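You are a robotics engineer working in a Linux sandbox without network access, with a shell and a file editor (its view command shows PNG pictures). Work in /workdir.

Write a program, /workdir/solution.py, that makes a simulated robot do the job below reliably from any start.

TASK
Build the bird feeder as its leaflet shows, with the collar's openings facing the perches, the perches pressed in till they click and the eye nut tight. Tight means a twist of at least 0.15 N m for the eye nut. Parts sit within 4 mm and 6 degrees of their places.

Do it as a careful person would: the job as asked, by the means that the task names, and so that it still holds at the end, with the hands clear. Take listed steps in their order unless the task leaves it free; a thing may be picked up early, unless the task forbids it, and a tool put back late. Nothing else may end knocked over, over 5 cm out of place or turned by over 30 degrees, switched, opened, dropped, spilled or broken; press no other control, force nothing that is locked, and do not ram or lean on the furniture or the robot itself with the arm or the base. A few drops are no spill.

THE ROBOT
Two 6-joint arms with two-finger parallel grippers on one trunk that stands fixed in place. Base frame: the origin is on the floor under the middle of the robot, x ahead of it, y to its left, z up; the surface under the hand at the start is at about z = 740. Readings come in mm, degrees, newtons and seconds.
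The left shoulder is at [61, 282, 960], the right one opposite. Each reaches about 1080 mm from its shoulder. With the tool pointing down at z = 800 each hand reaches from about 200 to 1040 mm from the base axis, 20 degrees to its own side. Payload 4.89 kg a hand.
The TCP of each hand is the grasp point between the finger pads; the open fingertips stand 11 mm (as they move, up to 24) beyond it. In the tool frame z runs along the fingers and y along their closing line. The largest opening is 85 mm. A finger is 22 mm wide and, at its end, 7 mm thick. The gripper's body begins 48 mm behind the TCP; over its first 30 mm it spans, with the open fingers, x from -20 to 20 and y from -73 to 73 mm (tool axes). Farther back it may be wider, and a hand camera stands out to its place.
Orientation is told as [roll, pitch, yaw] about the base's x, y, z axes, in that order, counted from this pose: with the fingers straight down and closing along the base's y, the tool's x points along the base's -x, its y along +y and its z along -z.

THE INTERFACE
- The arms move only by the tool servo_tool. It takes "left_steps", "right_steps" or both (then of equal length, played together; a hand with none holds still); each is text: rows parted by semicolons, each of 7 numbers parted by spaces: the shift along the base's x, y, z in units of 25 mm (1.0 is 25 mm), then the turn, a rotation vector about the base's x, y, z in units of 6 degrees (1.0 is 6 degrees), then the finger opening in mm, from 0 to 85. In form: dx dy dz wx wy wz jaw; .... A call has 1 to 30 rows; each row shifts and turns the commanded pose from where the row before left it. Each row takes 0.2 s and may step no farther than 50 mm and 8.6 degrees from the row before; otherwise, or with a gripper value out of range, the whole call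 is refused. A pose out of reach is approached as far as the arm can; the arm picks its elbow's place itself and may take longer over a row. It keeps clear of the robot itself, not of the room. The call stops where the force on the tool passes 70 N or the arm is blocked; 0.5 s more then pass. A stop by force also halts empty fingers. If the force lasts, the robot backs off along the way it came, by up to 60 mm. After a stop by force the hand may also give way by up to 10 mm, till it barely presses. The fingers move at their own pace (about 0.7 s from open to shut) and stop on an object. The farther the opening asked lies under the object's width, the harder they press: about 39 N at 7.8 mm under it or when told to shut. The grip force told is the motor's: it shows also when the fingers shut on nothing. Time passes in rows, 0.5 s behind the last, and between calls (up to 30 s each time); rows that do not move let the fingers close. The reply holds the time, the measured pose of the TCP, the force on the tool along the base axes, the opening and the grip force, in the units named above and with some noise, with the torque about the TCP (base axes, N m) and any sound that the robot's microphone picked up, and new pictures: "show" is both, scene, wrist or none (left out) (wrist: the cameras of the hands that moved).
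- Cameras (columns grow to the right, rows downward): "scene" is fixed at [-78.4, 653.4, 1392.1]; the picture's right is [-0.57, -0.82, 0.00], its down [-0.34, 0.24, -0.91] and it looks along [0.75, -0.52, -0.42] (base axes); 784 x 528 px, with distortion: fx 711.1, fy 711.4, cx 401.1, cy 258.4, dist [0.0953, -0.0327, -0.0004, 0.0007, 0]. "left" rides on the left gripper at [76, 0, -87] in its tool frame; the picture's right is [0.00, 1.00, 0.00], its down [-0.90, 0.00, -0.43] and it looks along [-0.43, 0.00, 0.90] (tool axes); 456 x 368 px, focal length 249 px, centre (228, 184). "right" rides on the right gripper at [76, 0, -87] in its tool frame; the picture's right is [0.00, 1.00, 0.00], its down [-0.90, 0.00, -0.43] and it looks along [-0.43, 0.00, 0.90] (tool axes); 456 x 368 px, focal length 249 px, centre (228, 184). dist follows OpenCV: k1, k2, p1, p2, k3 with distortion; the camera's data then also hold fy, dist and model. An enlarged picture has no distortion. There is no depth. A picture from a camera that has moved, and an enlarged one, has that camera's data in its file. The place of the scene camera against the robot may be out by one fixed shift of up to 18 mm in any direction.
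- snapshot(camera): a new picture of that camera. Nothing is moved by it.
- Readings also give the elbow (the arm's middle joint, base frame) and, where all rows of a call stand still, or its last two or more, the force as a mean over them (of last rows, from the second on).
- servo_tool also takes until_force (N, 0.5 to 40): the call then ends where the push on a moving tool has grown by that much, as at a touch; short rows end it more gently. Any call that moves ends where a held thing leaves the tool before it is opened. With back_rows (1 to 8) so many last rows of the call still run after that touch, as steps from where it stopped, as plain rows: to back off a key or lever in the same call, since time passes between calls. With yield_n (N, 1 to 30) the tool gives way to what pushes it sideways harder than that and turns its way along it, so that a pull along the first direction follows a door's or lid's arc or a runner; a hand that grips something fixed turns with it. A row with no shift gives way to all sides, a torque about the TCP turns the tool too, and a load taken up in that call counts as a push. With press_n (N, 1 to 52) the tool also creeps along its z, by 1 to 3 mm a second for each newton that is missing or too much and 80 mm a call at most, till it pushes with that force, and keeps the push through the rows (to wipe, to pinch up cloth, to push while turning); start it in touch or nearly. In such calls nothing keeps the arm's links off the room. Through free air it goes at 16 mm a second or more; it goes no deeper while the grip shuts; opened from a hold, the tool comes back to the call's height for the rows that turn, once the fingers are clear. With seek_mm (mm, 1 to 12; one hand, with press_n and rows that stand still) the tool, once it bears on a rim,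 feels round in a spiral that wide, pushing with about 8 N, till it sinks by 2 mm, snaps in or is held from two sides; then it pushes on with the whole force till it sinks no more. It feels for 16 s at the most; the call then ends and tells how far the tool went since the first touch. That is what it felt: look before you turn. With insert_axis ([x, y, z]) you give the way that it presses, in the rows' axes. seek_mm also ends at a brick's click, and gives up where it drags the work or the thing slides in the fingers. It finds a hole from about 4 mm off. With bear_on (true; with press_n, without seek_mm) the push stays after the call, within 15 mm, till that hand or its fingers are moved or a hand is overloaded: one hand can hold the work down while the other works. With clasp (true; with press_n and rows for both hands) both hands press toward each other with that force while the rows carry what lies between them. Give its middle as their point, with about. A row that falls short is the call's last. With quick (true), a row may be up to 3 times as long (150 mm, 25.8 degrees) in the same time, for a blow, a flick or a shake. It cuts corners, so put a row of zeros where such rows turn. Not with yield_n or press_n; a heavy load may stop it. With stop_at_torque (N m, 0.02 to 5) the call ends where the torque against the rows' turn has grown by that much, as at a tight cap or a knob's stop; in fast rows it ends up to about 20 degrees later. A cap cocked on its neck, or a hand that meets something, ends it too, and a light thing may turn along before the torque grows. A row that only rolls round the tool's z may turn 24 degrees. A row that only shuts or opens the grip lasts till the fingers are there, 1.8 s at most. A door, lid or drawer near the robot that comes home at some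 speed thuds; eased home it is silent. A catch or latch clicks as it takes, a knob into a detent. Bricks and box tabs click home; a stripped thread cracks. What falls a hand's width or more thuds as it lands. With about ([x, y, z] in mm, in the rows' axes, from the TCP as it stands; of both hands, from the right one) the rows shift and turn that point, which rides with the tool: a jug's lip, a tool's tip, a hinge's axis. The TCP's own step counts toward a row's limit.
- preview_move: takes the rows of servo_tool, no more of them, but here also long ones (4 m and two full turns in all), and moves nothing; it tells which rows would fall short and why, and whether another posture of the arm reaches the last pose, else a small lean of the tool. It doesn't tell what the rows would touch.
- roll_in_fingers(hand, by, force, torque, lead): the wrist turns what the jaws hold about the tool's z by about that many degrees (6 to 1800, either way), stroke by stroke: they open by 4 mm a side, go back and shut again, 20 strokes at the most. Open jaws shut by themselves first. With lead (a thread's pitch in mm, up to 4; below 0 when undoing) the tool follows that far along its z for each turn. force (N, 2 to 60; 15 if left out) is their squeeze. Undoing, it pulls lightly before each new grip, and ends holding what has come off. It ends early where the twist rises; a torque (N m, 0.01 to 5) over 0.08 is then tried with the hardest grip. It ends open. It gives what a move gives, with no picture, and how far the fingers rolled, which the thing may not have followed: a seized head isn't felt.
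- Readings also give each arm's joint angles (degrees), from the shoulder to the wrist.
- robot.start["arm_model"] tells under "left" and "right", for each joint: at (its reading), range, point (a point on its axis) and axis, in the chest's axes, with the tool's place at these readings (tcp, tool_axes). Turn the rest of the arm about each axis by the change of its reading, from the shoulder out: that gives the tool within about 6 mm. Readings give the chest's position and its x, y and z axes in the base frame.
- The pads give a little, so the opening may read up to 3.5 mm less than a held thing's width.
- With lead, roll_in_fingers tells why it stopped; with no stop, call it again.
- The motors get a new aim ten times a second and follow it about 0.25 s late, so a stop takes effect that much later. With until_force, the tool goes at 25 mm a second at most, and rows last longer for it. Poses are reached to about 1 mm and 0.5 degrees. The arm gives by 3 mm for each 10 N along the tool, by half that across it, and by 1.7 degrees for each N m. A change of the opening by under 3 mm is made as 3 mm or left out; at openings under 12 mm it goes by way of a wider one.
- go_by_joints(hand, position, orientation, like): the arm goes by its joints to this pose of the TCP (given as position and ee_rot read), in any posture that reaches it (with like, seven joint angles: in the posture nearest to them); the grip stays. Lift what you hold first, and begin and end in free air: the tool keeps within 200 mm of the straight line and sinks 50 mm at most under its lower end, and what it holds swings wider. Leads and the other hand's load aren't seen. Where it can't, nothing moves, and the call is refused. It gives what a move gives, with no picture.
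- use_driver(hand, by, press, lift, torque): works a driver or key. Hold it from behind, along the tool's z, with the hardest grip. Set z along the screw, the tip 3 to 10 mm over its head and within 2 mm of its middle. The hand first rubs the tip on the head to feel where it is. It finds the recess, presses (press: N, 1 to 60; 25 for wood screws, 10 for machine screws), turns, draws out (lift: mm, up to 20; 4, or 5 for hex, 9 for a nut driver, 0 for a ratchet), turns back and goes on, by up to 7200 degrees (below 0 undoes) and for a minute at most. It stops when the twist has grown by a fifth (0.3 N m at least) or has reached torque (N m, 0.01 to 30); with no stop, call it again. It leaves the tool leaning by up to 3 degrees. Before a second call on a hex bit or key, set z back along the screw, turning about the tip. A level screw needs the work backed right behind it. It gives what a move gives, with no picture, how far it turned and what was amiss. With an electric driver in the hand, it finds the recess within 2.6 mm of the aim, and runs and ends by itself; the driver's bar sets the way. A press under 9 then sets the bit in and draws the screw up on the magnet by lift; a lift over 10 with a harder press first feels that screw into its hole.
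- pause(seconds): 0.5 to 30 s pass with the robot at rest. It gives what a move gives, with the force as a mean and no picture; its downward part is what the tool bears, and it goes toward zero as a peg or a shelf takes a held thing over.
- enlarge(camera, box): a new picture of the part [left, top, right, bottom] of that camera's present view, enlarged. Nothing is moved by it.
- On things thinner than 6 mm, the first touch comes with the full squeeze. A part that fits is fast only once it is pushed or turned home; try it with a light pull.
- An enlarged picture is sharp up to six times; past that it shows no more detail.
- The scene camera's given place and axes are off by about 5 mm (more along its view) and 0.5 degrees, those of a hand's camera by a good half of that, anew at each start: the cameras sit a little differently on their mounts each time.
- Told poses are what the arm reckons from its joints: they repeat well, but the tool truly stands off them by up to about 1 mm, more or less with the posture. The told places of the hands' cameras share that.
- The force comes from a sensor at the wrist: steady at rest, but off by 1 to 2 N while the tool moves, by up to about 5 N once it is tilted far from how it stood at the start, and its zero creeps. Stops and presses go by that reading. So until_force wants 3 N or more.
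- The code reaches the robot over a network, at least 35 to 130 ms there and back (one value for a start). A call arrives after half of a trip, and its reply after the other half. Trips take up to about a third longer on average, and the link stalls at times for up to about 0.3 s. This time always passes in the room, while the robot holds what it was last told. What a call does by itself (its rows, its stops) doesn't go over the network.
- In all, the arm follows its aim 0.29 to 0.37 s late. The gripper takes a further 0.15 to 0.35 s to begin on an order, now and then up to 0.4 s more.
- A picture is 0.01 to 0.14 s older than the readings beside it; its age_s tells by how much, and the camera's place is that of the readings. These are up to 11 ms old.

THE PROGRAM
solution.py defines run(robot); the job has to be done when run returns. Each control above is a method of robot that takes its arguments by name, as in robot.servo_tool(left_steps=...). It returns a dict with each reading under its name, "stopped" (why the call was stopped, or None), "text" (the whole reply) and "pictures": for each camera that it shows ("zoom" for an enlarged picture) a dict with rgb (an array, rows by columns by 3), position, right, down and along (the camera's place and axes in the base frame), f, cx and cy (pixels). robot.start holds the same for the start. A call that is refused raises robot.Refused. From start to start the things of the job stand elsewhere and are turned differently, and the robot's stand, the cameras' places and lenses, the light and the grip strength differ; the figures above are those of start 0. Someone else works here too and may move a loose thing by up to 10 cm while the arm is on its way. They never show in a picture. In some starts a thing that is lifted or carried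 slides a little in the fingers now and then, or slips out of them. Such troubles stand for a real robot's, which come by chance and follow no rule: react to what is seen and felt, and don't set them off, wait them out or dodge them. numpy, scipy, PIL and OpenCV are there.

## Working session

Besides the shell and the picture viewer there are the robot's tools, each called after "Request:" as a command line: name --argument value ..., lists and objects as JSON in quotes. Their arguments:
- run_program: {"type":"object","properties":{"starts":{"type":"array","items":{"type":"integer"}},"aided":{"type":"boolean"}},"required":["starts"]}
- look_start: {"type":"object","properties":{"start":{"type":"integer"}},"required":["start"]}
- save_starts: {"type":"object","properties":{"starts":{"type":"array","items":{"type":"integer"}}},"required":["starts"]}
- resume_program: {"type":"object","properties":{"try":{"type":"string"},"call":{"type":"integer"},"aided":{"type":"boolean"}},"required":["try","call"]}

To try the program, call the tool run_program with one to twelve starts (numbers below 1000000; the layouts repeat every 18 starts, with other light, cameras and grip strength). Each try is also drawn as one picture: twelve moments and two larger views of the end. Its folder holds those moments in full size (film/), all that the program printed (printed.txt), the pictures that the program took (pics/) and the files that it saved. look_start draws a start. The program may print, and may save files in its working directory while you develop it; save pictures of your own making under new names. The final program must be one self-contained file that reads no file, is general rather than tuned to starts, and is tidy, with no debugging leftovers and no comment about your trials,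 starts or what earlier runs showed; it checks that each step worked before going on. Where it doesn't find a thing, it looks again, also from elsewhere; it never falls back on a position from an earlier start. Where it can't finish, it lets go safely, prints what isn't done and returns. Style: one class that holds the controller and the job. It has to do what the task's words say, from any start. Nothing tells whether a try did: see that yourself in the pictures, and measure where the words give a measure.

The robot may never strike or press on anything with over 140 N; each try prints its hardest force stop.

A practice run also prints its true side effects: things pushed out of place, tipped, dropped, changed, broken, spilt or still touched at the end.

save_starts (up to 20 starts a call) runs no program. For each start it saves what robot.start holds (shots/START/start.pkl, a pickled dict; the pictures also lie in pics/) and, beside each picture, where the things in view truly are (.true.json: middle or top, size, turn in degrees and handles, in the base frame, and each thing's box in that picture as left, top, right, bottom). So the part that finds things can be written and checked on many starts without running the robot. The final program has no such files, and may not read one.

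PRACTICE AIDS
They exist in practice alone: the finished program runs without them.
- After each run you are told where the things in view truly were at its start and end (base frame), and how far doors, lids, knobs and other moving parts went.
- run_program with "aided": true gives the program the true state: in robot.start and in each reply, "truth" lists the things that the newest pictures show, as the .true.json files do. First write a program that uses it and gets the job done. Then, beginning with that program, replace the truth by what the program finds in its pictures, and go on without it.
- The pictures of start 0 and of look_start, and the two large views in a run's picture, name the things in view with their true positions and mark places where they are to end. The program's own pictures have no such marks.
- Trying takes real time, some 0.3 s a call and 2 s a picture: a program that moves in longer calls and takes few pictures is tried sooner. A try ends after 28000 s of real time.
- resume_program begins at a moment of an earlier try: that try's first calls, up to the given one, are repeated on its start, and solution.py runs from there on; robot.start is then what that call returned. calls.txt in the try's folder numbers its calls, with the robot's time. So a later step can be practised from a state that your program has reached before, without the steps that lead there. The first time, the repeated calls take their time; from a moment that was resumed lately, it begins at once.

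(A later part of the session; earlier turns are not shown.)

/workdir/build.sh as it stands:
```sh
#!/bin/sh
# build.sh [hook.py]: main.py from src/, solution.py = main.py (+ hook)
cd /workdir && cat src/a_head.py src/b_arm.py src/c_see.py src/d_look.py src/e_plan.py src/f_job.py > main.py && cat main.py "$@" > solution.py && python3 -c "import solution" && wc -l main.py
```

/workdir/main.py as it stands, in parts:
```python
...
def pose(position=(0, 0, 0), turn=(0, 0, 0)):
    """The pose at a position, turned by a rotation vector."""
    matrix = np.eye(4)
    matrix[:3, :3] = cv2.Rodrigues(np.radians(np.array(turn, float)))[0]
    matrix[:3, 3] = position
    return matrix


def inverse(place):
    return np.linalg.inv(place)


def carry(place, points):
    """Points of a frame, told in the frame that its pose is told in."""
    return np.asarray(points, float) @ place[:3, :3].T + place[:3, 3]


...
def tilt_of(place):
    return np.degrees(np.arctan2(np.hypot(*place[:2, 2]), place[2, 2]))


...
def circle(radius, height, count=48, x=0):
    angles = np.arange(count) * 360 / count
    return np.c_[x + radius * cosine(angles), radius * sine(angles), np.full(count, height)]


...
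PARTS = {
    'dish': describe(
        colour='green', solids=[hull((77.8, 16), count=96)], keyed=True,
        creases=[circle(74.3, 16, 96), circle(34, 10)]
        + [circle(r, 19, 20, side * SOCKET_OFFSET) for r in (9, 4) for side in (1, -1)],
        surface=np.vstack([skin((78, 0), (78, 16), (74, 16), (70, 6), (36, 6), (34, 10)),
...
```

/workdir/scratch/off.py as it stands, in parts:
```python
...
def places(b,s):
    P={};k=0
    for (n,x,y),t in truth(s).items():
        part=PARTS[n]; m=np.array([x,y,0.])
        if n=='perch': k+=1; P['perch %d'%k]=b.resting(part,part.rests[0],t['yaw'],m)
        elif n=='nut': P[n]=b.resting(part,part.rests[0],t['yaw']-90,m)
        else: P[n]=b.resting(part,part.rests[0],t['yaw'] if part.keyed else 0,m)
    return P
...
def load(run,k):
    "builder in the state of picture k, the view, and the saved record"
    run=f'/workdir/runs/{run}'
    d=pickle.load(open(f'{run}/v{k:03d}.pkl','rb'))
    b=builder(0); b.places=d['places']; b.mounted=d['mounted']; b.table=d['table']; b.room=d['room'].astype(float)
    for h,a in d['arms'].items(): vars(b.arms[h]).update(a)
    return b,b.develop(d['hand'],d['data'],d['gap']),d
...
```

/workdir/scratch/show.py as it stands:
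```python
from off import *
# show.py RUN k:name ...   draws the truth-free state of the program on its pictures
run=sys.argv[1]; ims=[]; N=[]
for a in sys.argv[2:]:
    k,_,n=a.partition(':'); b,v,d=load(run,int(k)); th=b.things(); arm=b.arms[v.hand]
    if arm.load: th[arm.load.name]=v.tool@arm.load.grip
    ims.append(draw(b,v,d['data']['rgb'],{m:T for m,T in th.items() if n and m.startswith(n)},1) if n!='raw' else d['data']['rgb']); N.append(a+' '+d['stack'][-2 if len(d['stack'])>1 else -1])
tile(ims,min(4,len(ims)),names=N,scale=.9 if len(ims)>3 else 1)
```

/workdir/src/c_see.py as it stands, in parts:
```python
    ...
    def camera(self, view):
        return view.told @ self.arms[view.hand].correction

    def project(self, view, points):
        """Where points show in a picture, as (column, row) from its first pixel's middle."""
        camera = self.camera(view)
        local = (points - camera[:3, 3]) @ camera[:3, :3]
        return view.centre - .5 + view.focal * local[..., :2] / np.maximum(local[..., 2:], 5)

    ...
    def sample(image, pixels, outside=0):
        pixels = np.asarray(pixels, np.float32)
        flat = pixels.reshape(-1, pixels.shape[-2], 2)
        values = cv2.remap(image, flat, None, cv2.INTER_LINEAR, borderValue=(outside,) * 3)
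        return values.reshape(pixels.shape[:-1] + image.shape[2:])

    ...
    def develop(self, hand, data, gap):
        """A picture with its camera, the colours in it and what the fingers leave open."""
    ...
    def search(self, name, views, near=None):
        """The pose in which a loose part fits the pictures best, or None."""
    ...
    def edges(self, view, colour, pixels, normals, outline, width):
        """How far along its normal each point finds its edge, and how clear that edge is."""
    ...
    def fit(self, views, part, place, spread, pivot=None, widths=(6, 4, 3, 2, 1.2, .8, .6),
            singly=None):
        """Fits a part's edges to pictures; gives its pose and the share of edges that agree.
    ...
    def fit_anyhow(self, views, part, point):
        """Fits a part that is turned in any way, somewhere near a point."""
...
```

```bash
cd /workdir/runs; show(){ echo "== $1 $2"; awk -v a="$3" -v n="RESULT $2" 'index($0,a){p=1} p{print} index($0,n){exit}' 023_start$1/printed.txt | grep -E 'DROPPED|LANDED|Trouble|EXAMINED|TAKE|SLID|GRIP|lower|INSPECT|survey' | sed -E 's/  +/ /g; s/GRIP \[([^,]*,[^,]*,[^,]*)[^]]*\]/GRIP [\1]/' | cut -c1-150 | head -${4:-14}; }; show 55 collar "RESULT cone"; show 56 collar "RESULT cone" 10; show 65 collar "RESULT cone"; show 56 "perch 2" "RESULT perch 1"; show 57 "perch 2" "RESULT perch 1"; show 62 "perch 1" "RESULT collar" 22; show 63 "perch 2" "RESULT perch 1" 20; show 57 cone "calib right" 20
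```

```text
== 55 collar
TAKE collar right cost 2.5 [ -0. -43. 45.] goal [ 835.7 -225.3 746.1] call 155 t 296.4
 v066 GRIP [0.99] gap 58.1 collar at [729.7 -69. 776.8] yaw -45.5 tilt 0.2 ERR [-1.3 -1. -1.2] dyaw -0.5 truetilt 0
DROPPED collar from [729.3 -68.8 739.1] tool at [725.5, -73.4, 927.0] dish [ 835.7 -225.3]
Trouble: the collar slipped out of the fingers.
LANDED collar [([788.0, -130.0, 760.0], 180, 106)]
 v073 EXAMINED 0.79 rest 1 19s collar at [ 787.7 -131.4 758.2] yaw -0.8 tilt 0.0 ERR [-0.3 -1.4 -1.8] dyaw -40.8 truetilt 180
Trouble: the arches of the collar are not to be seen.
 v080 EXAMINED 0.79 rest 1 33s collar at [ 787.6 -131.4 758.1] yaw -70.0 tilt 0.1 ERR [-0.4 -1.4 -1.9] dyaw -20.0 truetilt 180
TAKE collar right cost 2.3 [ 0. -43. 30.] goal [ 835.6 -225.6 746. ] call 203 t 362.5
 v082 GRIP [0.94] gap 55.1 collar at [ 787.2 -131.7 774.1] yaw -69.5 tilt 0.2 ERR [-1.8 -0.7 -1.9] dyaw -18.5 truetilt 179
 v083 GRIP [0.79] gap 55.1 collar at [ 835.7 -225.7 962.5] yaw -104.0 tilt 0.2 ERR [-1.3 0.3 -2.5] dyaw -18.0 truetilt 179
 lower [ 830.7 -227.4] short 1.7 [-0.7 0.6 0.7]
 lower [ 829.3 -227.3] short 2.4 [-1. -0.1 0.9]
 lower [ 832. -227.5] short 2.4 [-0.1 0.2 1.3]
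== 56 collar
TAKE collar left cost 2.7 [ 0. -43. 15.] goal [851. -90.5 746.2] call 224 t 423.1
 v086 GRIP [0.81] gap 58.1 collar at [687.6 22.5 777.6] yaw 15.5 tilt 0.2 ERR [-0.4 -1.5 -0.4] dyaw -0.5 truetilt 0
Trouble: the collar slipped out of the fingers.
 v093 EXAMINED 0.81 rest 1 9s collar at [768.6 99.3 758.5] yaw 145.8 tilt 0.1
Trouble: the arches of the collar are not to be seen.
 v100 EXAMINED 0.81 rest 1 18s collar at [768.6 101.5 757.8] yaw 2.7 tilt 0.1
Trouble: the arches of the collar are not to be seen.
 v107 EXAMINED 0.80 rest 1 13s collar at [768.7 99.4 758.6] yaw 0.5 tilt 0.1
Trouble: the arches of the collar are not to be seen.
 v114 EXAMINED 0.83 rest 1 15s collar at [768.9 99.5 758.4] yaw -72.4 tilt 0.1
== 65 collar
TAKE collar right cost 2.2 [ 0. -43. -0.] goal [ 859.9 -118.6 746.1] call 126 t 212.6
 v049 GRIP [0.86] gap 58.0 collar at [733.2 -79.5 777.2] yaw -33.0 tilt 0.2 ERR [-0.8 0.5 -0.8] dyaw -1.0 truetilt 0
DROPPED collar from [733. -79.5 739.1] tool at [727.0, -79.5, 969.7] dish [ 859.9 -118.6]
Trouble: the collar slipped out of the fingers.
LANDED collar [([805.0, 11.0, 760.0], 180, 140)]
 v055 EXAMINED 0.80 rest 1 12s collar at [804.8 11.6 758.2] yaw 75.5 tilt 0.1 ERR [-0.2 0.6 -1.8] dyaw 33.5 truetilt 180
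Trouble: the arches of the collar are not to be seen.
 v061 EXAMINED 0.81 rest 1 22s collar at [804.9 11.6 758.4] yaw 142.7 tilt 0.1 ERR [-0.1 0.6 -1.6] dyaw 10.7 truetilt 180
Trouble: the arches of the collar are not to be seen.
 v067 EXAMINED 0.78 rest 1 18s collar at [804.7 11.5 758.3] yaw 1.1 tilt 0.0 ERR [-0.3 0.5 -1.7] dyaw -40.9 truetilt 180
Trouble: the arches of the collar are not to be seen.
 v073 EXAMINED 0.82 rest 1 13s collar at [805. 11.6 758.1] yaw -0.8 tilt 0.1 ERR [-0. 0.6 -1.9] dyaw -42.8 truetilt 180
Trouble: the arches of the collar are not to be seen.
 v079 EXAMINED 0.83 rest 1 21s collar at [804.7 11.6 758.3] yaw -3.5 tilt 0.1 ERR [-0.3 0.6 -1.7] dyaw 44.5 truetilt 180
== 56 perch 2
TAKE perch 2 right cost 2.3 [ -0. -38. 53.9] goal [ 884.9 -136. 751.3] call 525 t 987.2
 v192 GRIP [0.8] gap 14.0 perch at [758.5 221.8 780.2] yaw 143.9 tilt 0.0 ERR [-0.5 -0.2 -1.8] dyaw -0.1 truetilt 3
DROPPED perch 2 from [759.5 221.4 744.8] tool at [752.4, 213.5, 940.0] dish [850.3 -89.4]
Trouble: the perch 2 slipped out of the fingers.
LANDED perch 2 [([850.0, 132.0, 747.0], 90, 221)]
 v198 EXAMINED 0.97 rest 1 52s perch at [850. 132.3 745.7] yaw 127.8 tilt 89.7 ERR [-0. 0.3 -1.3] dyaw 0.8 truetilt 90
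 v203 EXAMINED 0.94 rest 1 40s perch at [850.2 130.2 746.1] yaw 127.5 tilt 89.8 ERR [ 0.2 -1.8 -0.9] dyaw 0.5 truetilt 90
TAKE perch 2 left cost 4.3 [ 0. 0. -52.5] goal [718. 170. 746.9] call 560 t 1051.2
 v205 GRIP [0.99] gap 14.0 perch at [849.7 129.8 764.3] yaw 127.5 tilt 89.8 ERR [ 0.7 -2.2 -0.7] dyaw 4.5 truetilt 90
 lower [706.3 170.4] short -0.8 [-0.7 0. 0.8]
 v210 EXAMINED 0.98 rest 1 45s perch at [699.4 169.5 746. ] yaw 179.8 tilt 89.4 ERR [ 0.4 -1.5 -1. ] dyaw -0.2 truetilt 90
TAKE perch 2 left cost 5.4 [ 0. -44. -0.2] goal [759.5 221.4 746. ] call 584 t 1098.7
 v212 GRIP [0.99] gap 59.8 perch at [699.6 168.6 764.5] yaw 179.8 tilt 89.4 ERR [-0.4 -1.4 -0.5] dyaw -0.2 truetilt 90
 lower [767.9 207.6] short -0.7 [-0.2 0.2 1.4]
== 57 perch 2
 v162 EXAMINED 0.96 rest 0 30s perch at [918.9 93.9 748.8] yaw -46.4 tilt 70.2 ERR [-0.1 -0.1 -1.2] dyaw -35.4 truetilt 69
Trouble: the arms find no way to fit the perch 2.
 v168 EXAMINED 0.96 rest 0 45s perch at [918.9 94. 748.8] yaw -46.2 tilt 70.5 ERR [-0.1 -0. -1.2] dyaw -35.2 truetilt 69
Trouble: the arms find no way to fit the perch 2.
 v174 EXAMINED 0.96 rest 0 26s perch at [919.1 94.2 748.4] yaw -46.8 tilt 68.1 ERR [ 0.1 0.2 -1.6] dyaw -35.8 truetilt 69
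Trouble: the arms find no way to fit the perch 2.
 v180 EXAMINED 0.97 rest 0 43s perch at [918.9 94.1 748.5] yaw -46.3 tilt 69.7 ERR [-0.1 0.1 -1.5] dyaw -35.3 truetilt 69
Trouble: the arms find no way to fit the perch 2.
 v186 EXAMINED 0.95 rest 0 24s perch at [919.1 94.1 748.7] yaw -46.6 tilt 69.1 ERR [ 0.1 0.1 -1.3] dyaw -35.6 truetilt 69
Trouble: the arms find no way to fit the perch 2.
 v192 EXAMINED 0.96 rest 0 54s perch at [918.8 94.1 748.8] yaw -46.3 tilt 69.8 ERR [-0.2 0.1 -1.2] dyaw -35.3 truetilt 69
Trouble: the arms find no way to fit the perch 2.
== 62 perch 1
TAKE perch 1 left cost 3.3 [ 0. -30. -55.9] goal [819.2 7.3 750.8] call 182 t 312.5
 v057 GRIP [0.66, 0.79, 0.29] gap 14.4 perch at [828.7 241.5 780.4] yaw 34.1 tilt 0.0 ERR [ 0.7 -0.5 -1.6] dyaw 0.1 truetilt 4
DROPPED perch 1 from [828.2 241.1 744.8] tool at [823.3, 249.2, 907.3] dish [832.2 -49.2]
Trouble: the perch 1 slipped out of the fingers.
LANDED perch 1 [([789.0, 222.0, 763.0], 90, 274)]
survey dish(832,-49)U perch 1(770,202)U perch 2(809,228)L tube(967,-253)U top(678,-115)U roof(773,-329)U nut(1012,-63)L 524
 v071 EXAMINED 0.88 rest 1 18s perch at [770.3 202.6 762.6] yaw 33.9 tilt 0.0 ERR [ 1.3 -0.4 -1.4] dyaw -0.1 truetilt 0
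TAKE dish right cost 0.5 [ 0. -30. 15.] goal [810. -20. 740.] call 230 t 436.0
 lower [804.3 -21.5] short 0.8 [ 0.3 0.5 -2.8]
 v079 EXAMINED 0.83 rest 1 29s perch at [770.1 202.4 762.9] yaw 33.9 tilt 0.0 ERR [ 1.1 -0.6 -1.1] dyaw -0.1 truetilt 0
TAKE perch 1 left cost 3.0 [ -0. -30. -56.1] goal [794.9 37.6 751.4] call 255 t 476.1
Trouble: the fingers met something on the way to the perch 1.
 v086 EXAMINED 0.76 rest 0 34s perch at [778. 207.6 767.6] yaw -146.0 tilt 52.8 ERR [9. 4.6 3.6] dyaw -0.0 truetilt 0
Trouble: the arms find no way to fit the perch 1.
 v092 EXAMINED 0.94 rest 1 47s perch at [770.2 202.3 762.9] yaw 34.1 tilt 0.0 ERR [ 1.2 -0.7 -1.1] dyaw 0.1 truetilt 0
TAKE perch 1 left cost 3.0 [ 0. -30. -55.9] goal [794.7 37.4 751.4] call 292 t 568.3
Trouble: the fingers met something on the way to the perch 1.
 v099 EXAMINED 0.81 rest 0 40s perch at [769.2 202. 786.8] yaw -146.0 tilt 174.7 ERR [ 0.2 -1. 22.8] dyaw -0.0 truetilt 0
Trouble: the arms find no way to fit the perch 1.
 v105 EXAMINED 0.82 rest 0 41s perch at [771.2 203. 787. ] yaw -145.8 tilt 173.5 ERR [ 2.2 0. 23. ] dyaw 0.2 truetilt 0
Trouble: the arms find no way to fit the perch 1.
== 63 perch 2
TAKE perch 2 right cost 3.3 [ 0. -30. 88.1] goal [ 860.1 -174.7 750.9] call 566 t 1173.2
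 v183 GRIP [0.92] gap 14.1 perch at [781.5 174.6 781.4] yaw -1.9 tilt 0.0 ERR [ 0.5 1.6 -0.6] dyaw -0.9 truetilt 1
DROPPED perch 2 from [781.6 174.4 745.2] tool at [781.1, 166.0, 983.2] dish [ 860. -116.7]
Trouble: the perch 2 slipped out of the fingers.
LANDED perch 2 [([859.0, -60.0, 768.0], 0, 56), ([782.0, 173.0, 764.0], 0, 300)]
 v189 EXAMINED 0.93 rest 1 23s perch at [782. 173.5 763.3] yaw -14.2 tilt 0.0 ERR [ 0. 0.5 -0.7] dyaw -0.2 truetilt 0
TAKE perch 2 right cost 3.0 [ 0. -30. 75.8] goal [ 859.6 -174.9 751. ] call 590 t 1207.8
 v191 GRIP [0.96] gap 14.1 perch at [782.3 173.5 781.2] yaw -14.2 tilt 0.0 ERR [ 0.3 0.5 -0.8] dyaw -0.2 truetilt 0
Trouble: the perch 2 slipped out of the fingers.
Trouble: the perch 2 is not in its place.
 v202 EXAMINED 0.40 rest 0 49s perch at [ 858.9 -160.9 777.5] yaw 85.7 tilt 45.7 ERR [-4.1 0.1 14.5] dyaw 0.7 truetilt 165
Trouble: the perch 2 does not look as expected.
survey dish(860,-116)U perch 2(879,-165)L tube(929,-247)U top(728,-50)U roof(748,-274)U nut(805,99)L 664
 v214 EXAMINED 0.89 rest 0 37s perch at [ 862.4 -160.3 763.3] yaw 84.5 tilt 164.8 ERR [-0.6 0.7 0.3] dyaw -0.5 truetilt 165
Trouble: the arms find no way to fit the perch 2.
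 v220 EXAMINED 0.41 rest 0 39s perch at [ 858.2 -160. 777.8] yaw 84.7 tilt 45.9 ERR [-4.8 1. 14.8] dyaw -0.3 truetilt 165
Trouble: the perch 2 does not look as expected.
== 57 cone
TAKE dish right cost 0.7 [ 0. -30. -0.] goal [ 810. -160. 740.] call 50 t 89.9
 lower [ 805.1 -162.3] short 0.1 [ 0.8 -0.8 -0.4]
TAKE cone right cost 3.1 [ 0. -38. -0.] goal [ 810.5 -159.1 746.2] call 69 t 118.0
 v027 GRIP [0.93] gap 17.6 cone at [824.3 60.2 769.9] yaw 0.1 tilt 0.1 ERR [-0.7 -0.8 -1.1] dyaw -33.9 truetilt 0
Trouble: the cone slipped out of the fingers.
 v034 EXAMINED 0.98 rest 1 16s cone at [817.4 22.5 752.5] yaw 114.2 tilt 112.4 ERR [-0.6 0.5 -0.5] dyaw -8.8 truetilt 112
TAKE cone left cost 2.9 [ 0. -36. -65.8] goal [722.8 40. 759.6] call 93 t 158.9
 v036 GRIP [0.43, 0.52, 0.26] gap 16.4 cone at [817.3 22.8 769.9] yaw 114.2 tilt 112.4 ERR [-3.7 7.8 -0.1] dyaw -9.8 truetilt 112
 SLID 9.4 cone at [816.3 26.1 772.5] yaw 114.2 tilt 94.9 ERR [-4.7 11.1 2.5] dyaw -9.8 truetilt 112
Trouble: the cone has turned too far in the fingers.
 lower [807.6 36.5] short -3.3 [0.6 1.5 0.2]
 v043 EXAMINED 0.99 rest 1 21s cone at [819.8 11.3 752.1] yaw 114.6 tilt 112.2 ERR [-0.2 0.3 -0.9] dyaw -8.4 truetilt 112
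TAKE cone left cost 3.0 [ 0. -36. -65.4] goal [722.8 40. 759.6] call 124 t 230.7
 v045 GRIP [0.38, 0.74, 0.72] gap 16.8 cone at [819.7 11.2 770.3] yaw 114.6 tilt 112.2 ERR [-3.3 7.2 -0.7] dyaw -8.4 truetilt 112
 SLID 7.1 cone at [819.5 12.9 772.5] yaw 114.5 tilt 97.1 ERR [-3.5 8.9 1.5] dyaw -8.5 truetilt 112
Trouble: the cone has turned too far in the fingers.
 lower [816.2 29. ] short -3.9 [0.9 1.6 0.5]
 v052 EXAMINED 0.98 rest 1 18s cone at [828.6 4.1 751.8] yaw 114.5 tilt 111.7 ERR [-0.4 0.1 -1.2] dyaw -8.5 truetilt 112
TAKE cone left cost 3.1 [ 0. -20. -65.5] goal [722.4 36.7 759.6] call 155 t 299.5
 v054 GRIP [0.21, 0.7, 0.77] gap 16.8 cone at [828.3 4.1 769.8] yaw 114.5 tilt 111.7 ERR [-3.7 7.1 -1.2] dyaw -10.5 truetilt 112
```

```bash
cd /workdir/scratch; cat t_any.py t_lie.py tp.py; python3 show.py 023_start55 71:raw 72:raw 73:raw 64:raw; cp a.png b.png; python3 show.py 023_start57 160:raw 161:raw 162:raw 159:perch
```

```text
from off import *
# t_any.py RUN name k1,k2[,k3] ... : general fit on recorded views
run,name=sys.argv[1],sys.argv[2].replace('_',' '); part=part_of(name); ims=[]
for ks in sys.argv[3:]:
    ks=[int(k) for k in ks.split(',')]; b,_,d=load(run,ks[0]); place=b.places[name]; views=[]; recs=[]
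    for k in ks:
        d=load(run,k)[2]; recs.append(d); v=b.develop(d['hand'],d['data'],d['gap']); views.append(v)
        eye=b.camera(v)[:3,3]; dist=lambda n,T: np.linalg.norm(carry(T,part_of(n).middle)-eye)
        b.hide(v,{o:T for o,T in b.things().items() if o not in (name,'dish') and dist(o,T)<dist(name,place)})
    t=time.time(); T,ag=b.fit_anyhow(views,part,carry(place,part.middle))
    F=T@pose(part.middle,(0,180,0))@pose(-part.middle); ag2=b.fit(views,part,F,(3,3,3,4,4,4))[1]
    print(ks,'%.0fs ag %.2f flipped %.2f'%(time.time()-t,ag,ag2),carry(T,part.middle),'tilt %.0f'%tilt_of(T),'rest',b.at_rest(name,T),[(x['centre'],x['tilt']) for x in d['truth'] if NAMES.get(x['name'])==name.split()[0]])
    ims+=[draw(b,v,d['data']['rgb'],{name:T}) for v,d in zip(views,recs)]
tile(ims,min(len(ims),6),scale=.6 if len(ims)>4 else .9)
from off import *
# t_lie.py SEED N part : planning for a part that lies somewhere near its start place
rng=np.random.default_rng(int(sys.argv[1])); name=sys.argv[3].replace('_',' ')
for trial in range(int(sys.argv[2])):
    s=int(rng.integers(18))
    b=builder(s); b.places=places(b,s); b.find_block()
    top=((b.cells[...,0]>615)&(b.cells[...,0]<1200)&(b.cells[...,1]>-560)&(b.cells[...,1]<370)).astype(np.uint8)
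    b.room=10*cv2.distanceTransform(top,cv2.DIST_L2,5)
    if not b.can_finish(b.places['dish']): b.places['dish']=b.dish_goal()
    for n in ORDER[:ORDER.index(name)]:
        b.mounted[n]=pose(({'perch 1':58,'perch 2':-58}.get(n,0),0,part_of(n).seat)); del b.places[n]
    part=part_of(name); rest=[r for r in part.rests if r[0]%180][0]; home=b.places[name][:3,3]
    if name.startswith('perch'): b.holes=[home.copy()]
    while True:
        T=b.resting(part,rest,rng.uniform(-180,180),home+rng.normal(0,60,3)); S=carry(T,part.surface); C=b.obstacles(name)
        if S[:,0].min()>620 and min(np.linalg.norm(C[:,:2]-p[:2],axis=1).min() for p in S[::5])>5 and np.linalg.norm((T-b.places['dish'])[:2,3])>90: break
    b.places[name]=T; t=time.time(); o=''
    for k in range(4):
        w=b.next_move(name)
        if not w:
            o+='FAIL'
            for other in [x for x in ORDER if x!=name and x in b.places]:
                if np.linalg.norm((b.places[other]-b.places[name])[:3,3])<170:
                    P=b.places.pop(other); h=b.next_move(name); b.places[other]=P
                    if h: o+=' helps:%s(%s)'%(other,bool(b.staging(other,b.places[name][:3,3])))
            o+=' near:'+str(sorted((int(np.linalg.norm((P-b.places[name])[:2,3])),x) for x,P in b.things(name).items())[:2])+' block %d'%np.linalg.norm(b.block[:,:2]-b.places[name][:2,3],axis=1).min()
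            break
        o+='%s%.0f '%(w.hand[0],w.cost)
        if w.final: break
        b.places[name]=w.goal
    print(s,T[:2,3].round(),'h%4d %s %.0fs'%(heading_of(T,rest),o,time.time()-t),flush=True)
import sys,pickle,cv2,numpy as np
def tile(ims,nc,out='/workdir/scratch/a.png',names=None,scale=1):
    h=max(i.shape[0] for i in ims); w=max(i.shape[1] for i in ims)
    nr=(len(ims)+nc-1)//nc
    S=np.zeros((nr*h,nc*w,3),np.uint8)
    for k,i in enumerate(ims):
        i=np.ascontiguousarray(i[:,:,::-1])
        if names: cv2.putText(i,str(names[k]),(4,16),0,0.5/scale**.5,(255,0,255),1)
        S[k//nc*h:k//nc*h+i.shape[0],k%nc*w:k%nc*w+i.shape[1]]=i
    if scale!=1: S=cv2.resize(S,None,fx=scale,fy=scale,interpolation=cv2.INTER_AREA)
    cv2.imwrite(out,S)
if __name__=='__main__':
    run,nc=sys.argv[1],int(sys.argv[2]); n=sys.argv[3:]; sc=1
    if n[0].startswith('x'): sc=float(n[0][1:]); n=n[1:]
    tile([pickle.load(open(f'{run}/{k}.pkl','rb'))['rgb'] for k in n],nc,names=n,scale=sc)
```

View /workdir/scratch/b.png

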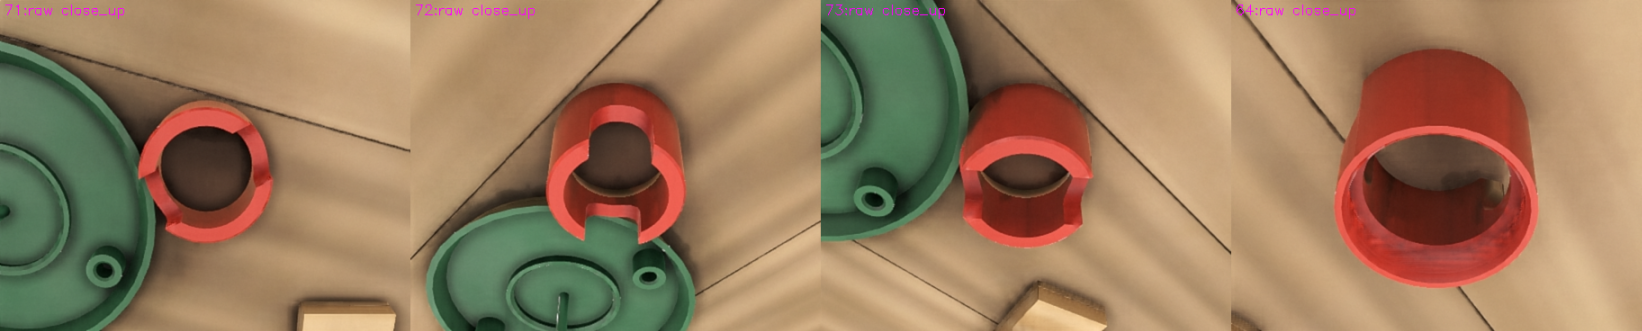

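View /workdir/scratch/a.png

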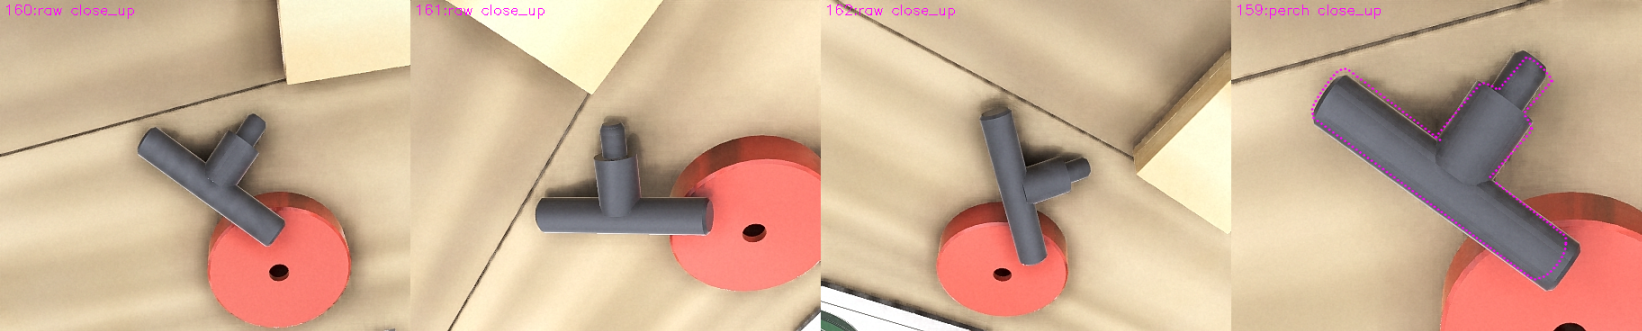

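```bash
cd /workdir; ./build.sh; cd scratch; python3 t_any.py 023_start55 collar 71,72,73 | cut -c1-150;  python3 t_any.py 023_start65 collar 53,54,55| cut -c1-150; grep -h 'EXAMINED.*collar' ../runs/023_start5[4789]/printed.txt ../runs/023_start6[0-4]/printed.txt | cut -c1-130 | head -30; grep -l 'EXAMINED.*collar' ../runs/023*/printed.txt; nproc
```

```text
1721 main.py
[71, 72, 73] 4s ag 0.79 flipped 0.69 [ 787.7  -131.45  758.15] tilt 0 rest True [([788.0, -130.0, 760.0], 180)]
[53, 54, 55] 4s ag 0.79 flipped 0.73 [804.87  11.64 758.18] tilt 0 rest True [([805.0, 11.0, 760.0], 180)]
   v049 EXAMINED 0.84 rest 1 23s collar at [862.4 317.8 767.8] yaw 147.9 tilt 88.6 ERR [-0.6 -0.2 -1.2] dyaw 1.9 truetilt 88
   v056 EXAMINED 0.94 rest 1 15s collar at [740.6  88.8 759.5] yaw -59.7 tilt 0.1 ERR [ 0.6 -0.2 -0.5] dyaw 15.3 truetilt 0
   v091 EXAMINED 0.94 rest 1 10s collar at [800.   35.5 759.2] yaw 0.1 tilt 0.1 ERR [-0.   0.5 -0.8] dyaw 18.1 truetilt 0
   v105 EXAMINED 0.90 rest 0 23s collar at [ 800.9 -144.1  765.6] yaw -0.3 tilt 0.2 ERR [-1.1 -0.1 -0.4] dyaw -24.3 truetilt 0
   v110 EXAMINED 0.91 rest 0 14s collar at [ 801.5 -143.9  765.5] yaw -2.0 tilt 0.7 ERR [-0.5  0.1 -0.5] dyaw -26.0 truetilt 0
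   v117 EXAMINED 0.94 rest 1 19s collar at [768.8  41.8 759. ] yaw 179.1 tilt 0.2 ERR [-0.2 -0.2 -1. ] dyaw 28.1 truetilt 0
   v103 EXAMINED 0.95 rest 1 23s collar at [708.8   2.8 759.4] yaw 59.8 tilt 0.1 ERR [-0.2  0.8 -0.6] dyaw -18.2 truetilt 0
   v116 EXAMINED 0.95 rest 1 17s collar at [825.4  65.5 759.4] yaw -1.7 tilt 0.1 ERR [ 0.4  0.5 -0.6] dyaw 28.3 truetilt 0
   v121 EXAMINED 0.90 rest 1 19s collar at [824.6  64.3 759.2] yaw -0.7 tilt 0.2 ERR [-0.4 -0.7 -0.8] dyaw 29.3 truetilt 0
   v093 EXAMINED 0.90 rest 1 16s collar at [719.4 -12.8 759.4] yaw -2.0 tilt 0.1 ERR [ 0.4  1.2 -0.6] dyaw -40.0 truetilt 0
   v076 EXAMINED 0.88 rest 1 27s collar at [936.5 114.6 766.1] yaw -144.1 tilt 89.0 ERR [-0.5 -1.4 -1.9] dyaw 8.9 truetilt 88
   v083 EXAMINED 0.93 rest 1 10s collar at [730.  -57.4 759.2] yaw 59.7 tilt 0.1 ERR [-0.  -0.4 -0.8] dyaw -43.3 truetilt 0
   v044 EXAMINED 0.82 rest 1 22s collar at [ 842.  -176.5  759.8] yaw 0.5 tilt 0.1 ERR [-0.   0.5 -0.2] dyaw 23.5 truetilt 0
   v115 EXAMINED 0.71 rest 0 20s collar at [963.   73.9 767.2] yaw -125.8 tilt 80.0 ERR [ 1.   1.9 -0.8] dyaw -0.8 truetilt 79
   v121 EXAMINED 0.73 rest 0 18s collar at [963.1  74.  767.1] yaw -127.6 tilt 100.8 ERR [ 1.1  2.  -0.9] dyaw -2.6 truetilt 79
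   v128 EXAMINED 0.75 rest 1 20s collar at [718.7  59.6 767.3] yaw -179.9 tilt 92.8 ERR [ 0.7  0.6 -0.7] dyaw 9.1 truetilt 88
   v136 EXAMINED 0.75 rest 0 23s collar at [729.8  51.8 767.3] yaw -153.5 tilt 80.4 ERR [ 0.8  0.8 -0.7] dyaw 1.5 truetilt 80
   v143 EXAMINED 0.93 rest 1 18s collar at [718.3  49.1 759.2] yaw 143.5 tilt 0.1 ERR [ 0.3  1.1 -0.8] dyaw 31.5 truetilt 0
   v076 EXAMINED 0.93 rest 1 27s collar at [ 753.2 -199.   759.1] yaw -60.2 tilt 0.2 ERR [ 0.2  1.  -0.9] dyaw -30.2 truetilt 0
../runs/023_start54/printed.txt
../runs/023_start55/printed.txt
../runs/023_start56/printed.txt
../runs/023_start57/printed.txt
../runs/023_start58/printed.txt
../runs/023_start59/printed.txt
../runs/023_start60/printed.txt
../runs/023_start61/printed.txt
../runs/023_start62/printed.txt
../runs/023_start63/printed.txt
../runs/023_start64/printed.txt
../runs/023_start65/printed.txt
2
```

```bash
cd /workdir/scratch; cat > t_end.py <<'EOF'
from off import *
import re
def evidence(self,views,part,place,rims):
    total=0
    for view,rim in itertools.product(views,rims):
        eye=carry(inverse(place),self.camera(view)[:3,3])-rim.mean(0)
        facing=eye[2]*np.sign(rim[0,2]-part.middle[2])/np.linalg.norm(eye)
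        if facing>.2:
            pixels=self.project(view,carry(place,rim))
            sides=np.roll(pixels,-1,0)-np.roll(pixels,1,0)
            normals=sides[:,::-1]*(1,-1)/np.linalg.norm(sides,axis=1)[:,None]
            misses,clear=self.edges(view,part.colour,pixels,normals,np.zeros(len(rim),bool),2)
            total+=facing*np.mean((clear*(np.abs(misses)<1.5)-.4)*self.sample(view.open,pixels))
    return total
R={'collar':[circle(26.8,40),circle(22,0)],'top':[circle(25.6,0)]}
for name in sys.argv[1:]:
  part=PARTS[name]
  for s in range(54,66):
    run='023_start%d'%s; last=None
    for line in open(f'../runs/{run}/printed.txt'):
        m=re.search(r'v(\d+) EXAMINED.* %s at \[([^]]*)\] yaw (\S+) tilt (\S+)(.*truetilt (\S+))?'%name,line)
        if not m: continue
        k=int(m[1]); key=(m[6],np.round(np.array(m[2].split(),float)/10).tolist())
        if key==last: continue
        last=key
        ks=[k-2,k-1,k]; b,_,d=load(run,ks[0]); place=b.places[name]; views=[]
        for kk in ks:
            d=load(run,kk)[2]; v=b.develop(d['hand'],d['data'],d['gap']); views.append(v)
        T,ag=b.fit_anyhow(views,part,carry(place,part.middle))
        F,ag2=b.fit(views,part,T@pose(part.middle,(0,180,0))@pose(-part.middle),(3,3,3,4,4,4))
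        print(run,name,k,'true',m[6],'| tilt %3.0f ag %.2f ev %5.2f | tilt %3.0f ag %.2f ev %5.2f'%(tilt_of(T),ag,evidence(b,views,part,T,R[name]),tilt_of(F),ag2,evidence(b,views,part,F,R[name])),flush=True)
EOF
python3 t_end.py collar > /tmp/c.txt & python3 t_end.py top > /tmp/t.txt; wait; cat /tmp/c.txt /tmp/t.txt
```

```text
023_start54 collar 49 true 88 | tilt  89 ag 0.84 ev  0.12 | tilt  92 ag 0.67 ev -0.12
023_start54 collar 56 true 0 | tilt   1 ag 0.94 ev  1.33 | tilt 179 ag 0.78 ev -0.12
023_start55 collar 73 true 180 | tilt   0 ag 0.79 ev -0.76 | tilt 180 ag 0.69 ev  0.33
023_start56 collar 93 true None | tilt   0 ag 0.81 ev -0.78 | tilt 180 ag 0.75 ev  0.53
023_start57 collar 91 true 0 | tilt   1 ag 0.93 ev  1.35 | tilt 179 ag 0.77 ev -0.14
023_start57 collar 105 true 0 | tilt   1 ag 0.92 ev  1.21 | tilt 179 ag 0.76 ev -0.11
023_start57 collar 117 true 0 | tilt   1 ag 0.94 ev  1.32 | tilt 179 ag 0.78 ev -0.23
023_start58 collar 103 true 0 | tilt   1 ag 0.95 ev  1.28 | tilt 179 ag 0.77 ev -0.29
023_start59 collar 116 true 0 | tilt   0 ag 0.95 ev  1.24 | tilt 179 ag 0.81 ev  0.03
023_start59 collar 121 true 0 | tilt   1 ag 0.92 ev  1.02 | tilt 179 ag 0.75 ev -0.24
023_start60 collar 93 true 0 | tilt   1 ag 0.91 ev  1.19 | tilt 179 ag 0.73 ev -0.21
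023_start61 collar 76 true 88 | tilt  89 ag 0.88 ev  0.15 | tilt  91 ag 0.75 ev -0.12
023_start61 collar 83 true 0 | tilt   1 ag 0.93 ev  1.31 | tilt 179 ag 0.76 ev -0.19
023_start62 collar 44 true 0 | tilt   1 ag 0.85 ev  1.11 | tilt 179 ag 0.70 ev -0.28
023_start63 collar 115 true 79 | tilt  80 ag 0.71 ev  0.24 | tilt 100 ag 0.67 ev -0.09
023_start63 collar 128 true 88 | tilt  93 ag 0.74 ev -0.02 | tilt  87 ag 0.70 ev  0.08
023_start63 collar 136 true 80 | tilt  80 ag 0.75 ev  0.07 | tilt 100 ag 0.70 ev -0.04
023_start63 collar 143 true 0 | tilt   1 ag 0.92 ev  1.26 | tilt 179 ag 0.76 ev -0.22
023_start64 collar 76 true 0 | tilt   1 ag 0.92 ev  1.33 | tilt 179 ag 0.75 ev -0.27
023_start65 collar 55 true 180 | tilt   0 ag 0.79 ev -0.67 | tilt 180 ag 0.73 ev  0.49
023_start54 top 213 true 180 | tilt   1 ag 0.89 ev  0.00 | tilt 180 ag 0.83 ev -0.06
023_start55 top 323 true 0 | tilt   0 ag 0.98 ev  0.00 | tilt 180 ag 0.69 ev -1.01
023_start56 top 309 true 0 | tilt   1 ag 1.00 ev  0.00 | tilt 180 ag 0.70 ev -0.96
023_start57 top 285 true 0 | tilt   1 ag 0.97 ev  0.00 | tilt 180 ag 0.69 ev -0.95
023_start59 top 226 true 0 | tilt   1 ag 0.98 ev  0.00 | tilt 180 ag 0.70 ev -0.90
023_start60 top 289 true None | tilt   0 ag 0.92 ev  0.00 | tilt 180 ag 0.67 ev -1.02
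023_start61 top 300 true 180 | tilt   0 ag 0.86 ev  0.00 | tilt 180 ag 0.84 ev  0.28
023_start62 top 347 true 0 | tilt   1 ag 0.92 ev  0.00 | tilt 180 ag 0.68 ev -1.02
023_start63 top 365 true 180 | tilt   0 ag 0.88 ev  0.00 | tilt 179 ag 0.86 ev  0.38
023_start64 top 302 true 0 | tilt   1 ag 0.97 ev  0.00 | tilt 180 ag 0.70 ev -0.94
023_start65 top 185 true None | tilt 180 ag 0.90 ev  0.70 | tilt   0 ag 0.89 ev  0.00
```

```bash
cd /workdir/runs; show(){ echo "== $1 $2"; awk -v a="$3" -v n="RESULT $2" 'index($0,a){p=1} p{print} index($0,n){exit}' 023_start$1/printed.txt | grep -E 'DROPPED|LANDED|Trouble|EXAMINED|TAKE|SLID|lower|INSPECT|survey|CLICK' | sed -E 's/  +/ /g; s/GRIP \[([^,]*,[^,]*,[^,]*)[^]]*\]/GRIP [\1]/' | cut -c1-130 | tail -n +${4:-1} | head -${5:-14}; }; show 56 "perch 2" "RESULT perch 1" 13 22; show 65 tube "RESULT perch 2" 1 8; show 55 nut "RESULT roof" 1 8;  show 62 "perch 2" "RESULT perch 1" 1 16; cd ../scratch;  python3 show.py 023_start63 212:raw 213:raw 214:raw 215:perch
```

```text
== 56 perch 2
TAKE perch 2 right cost 2.2 [ 0. -38. 30.8] goal [ 884.4 -136.4 751.1] call 610 t 1154.3
Trouble: the perch 2 slipped out of the fingers.
Trouble: the perch 2 is not in its place.
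 v230 EXAMINED 0.91 rest 1 60s perch at [ 883.1 -109.3 756. ] yaw -68.8 tilt 112.4 ERR [ 0.1 -0.3 -1. ] dyaw 0.2 truetilt 113
TAKE perch 2 right cost 4.4 [ 0. -20. 111.2] goal [ 807. -220. 756.3] call 650 t 1224.2
Trouble: the fingers did not get hold of the perch 2.
 v237 EXAMINED 0.96 rest 1 44s perch at [887.7 -91.9 755.6] yaw -37.2 tilt 111.5 ERR [-0.3 0.1 -1.4] dyaw -0.2 truetilt 112
Trouble: the arms find no way to fit the perch 2.
 v243 EXAMINED 0.92 rest 1 33s perch at [888. -92.1 755.7] yaw -37.1 tilt 111.6 ERR [-0. -0.1 -1.3] dyaw -0.1 truetilt 112
Trouble: the arms find no way to fit the perch 2.
== 65 tube
TAKE tube right cost 2.0 [ 0. -38. -0.] goal [ 860. -118.5 774.1] call 424 t 761.0
DROPPED tube from [1039.3 -271.2 739.3] tool at [963.6, -209.7, 1029.1] dish [ 860. -118.5]
Trouble: the tube slipped out of the fingers.
 v150 EXAMINED 0.99 rest 1 13s tube at [1157. -265. 764.7] yaw -2.9 tilt 90.0
Trouble: the arms find no way to fit the tube.
 v156 EXAMINED 0.99 rest 1 10s tube at [1157.3 -264.9 764.2] yaw -2.9 tilt 89.9
Trouble: the arms find no way to fit the tube.
 v162 EXAMINED 0.99 rest 1 15s tube at [1157. -264.9 764.3] yaw -2.9 tilt 89.9
== 55 nut
TAKE nut right cost 4.8 [ 0. -36. 68.9] goal [690. 10. 740.] call 1043 t 2041.9
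 lower [687. 20.3] short -1.9 [ 0.2 -2.4 1.5]
TAKE nut right cost 1.8 [0. 0. 1.1] goal [ 837.1 -228.2 913.7] call 1065 t 2074.5
DROPPED nut from [690.6 11. 739. ] tool at [690.4, 11.2, 949.6] dish [ 837. -228.2]
Trouble: the nut slipped out of the fingers.
LANDED nut [([1237.0, -500.0, 21.0], 0, 483)]
survey dish(836,-228)U cone(750,-351)L tube(741,-80)U top(749,107)U roof(900,-480)U 702
survey dish(836,-228)U cone(744,-336)L tube(740,-80)U top(750,110)U roof(902,-481)U 698
== 62 perch 2
 v111 EXAMINED 0.90 rest 0 38s perch at [791.1 221.5 762.2] yaw -151.9 tilt 89.5 ERR [ 1.1 -0.5 -0.8] dyaw 0.1 truetilt 90
 v116 EXAMINED 0.81 rest 0 39s perch at [773.6 204.4 786.3] yaw -146.0 tilt 160.8 ERR [ 4.6 1.4 22.3] dyaw 0.0 truetilt 0
TAKE perch 1 left cost 1.7 [ -0. -44. 32.7] goal [727. 90. 756.3] call 356 t 747.4
 lower [704.8 90.4] short 12.1 [0.2 0.6 0.3]
 v123 EXAMINED 0.95 rest 0 38s perch at [792.6 221.4 762. ] yaw -151.6 tilt 89.6 ERR [ 1.6 -0.6 -1. ] dyaw 0.4 truetilt 90
TAKE perch 2 left cost 2.1 [ 0. -20. 28.4] goal [778. 120. 746.9] call 377 t 791.3
 lower [743.4 119.7] short 0.6 [-0.2 0.3 1. ]
 v130 EXAMINED 0.87 rest 1 24s perch at [757.5 121.1 749.5] yaw -179.6 tilt 109.5 ERR [ 0.5 1.1 -0.5] dyaw 0.4 truetilt 110
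TAKE perch 2 right cost 2.3 [ 0. -20. 0.4] goal [ 787. -170. 756.3] call 402 t 845.2
 lower [ 754.2 -170.1] short -1.3 [0.1 0.1 0.9]
 v137 EXAMINED 0.84 rest 1 42s perch at [ 771.1 -169.2 748.9] yaw -179.8 tilt 111.5 ERR [ 1.1 0.8 -1.1] dyaw 0.2 truetilt 110
TAKE perch 2 right cost 2.6 [ -0. -20. 0.2] goal [777. 120. 756.3] call 425 t 896.3
 lower [744.8 119.9] short -2.1 [0.2 0.3 0.7]
 v144 EXAMINED 0.92 rest 1 50s perch at [763.6 120.5 746. ] yaw 179.2 tilt 89.5 ERR [ 0.6 0.5 -1. ] dyaw 0.2 truetilt 90
TAKE perch 2 right cost 3.1 [ 0. -44. -0.8] goal [821. -75.4 751.2] call 449 t 948.1
DROPPED perch 2 from [781.6 120.3 745.8] tool at [742.5, 121.3, 982.7] dish [807.9 -18.8]
```

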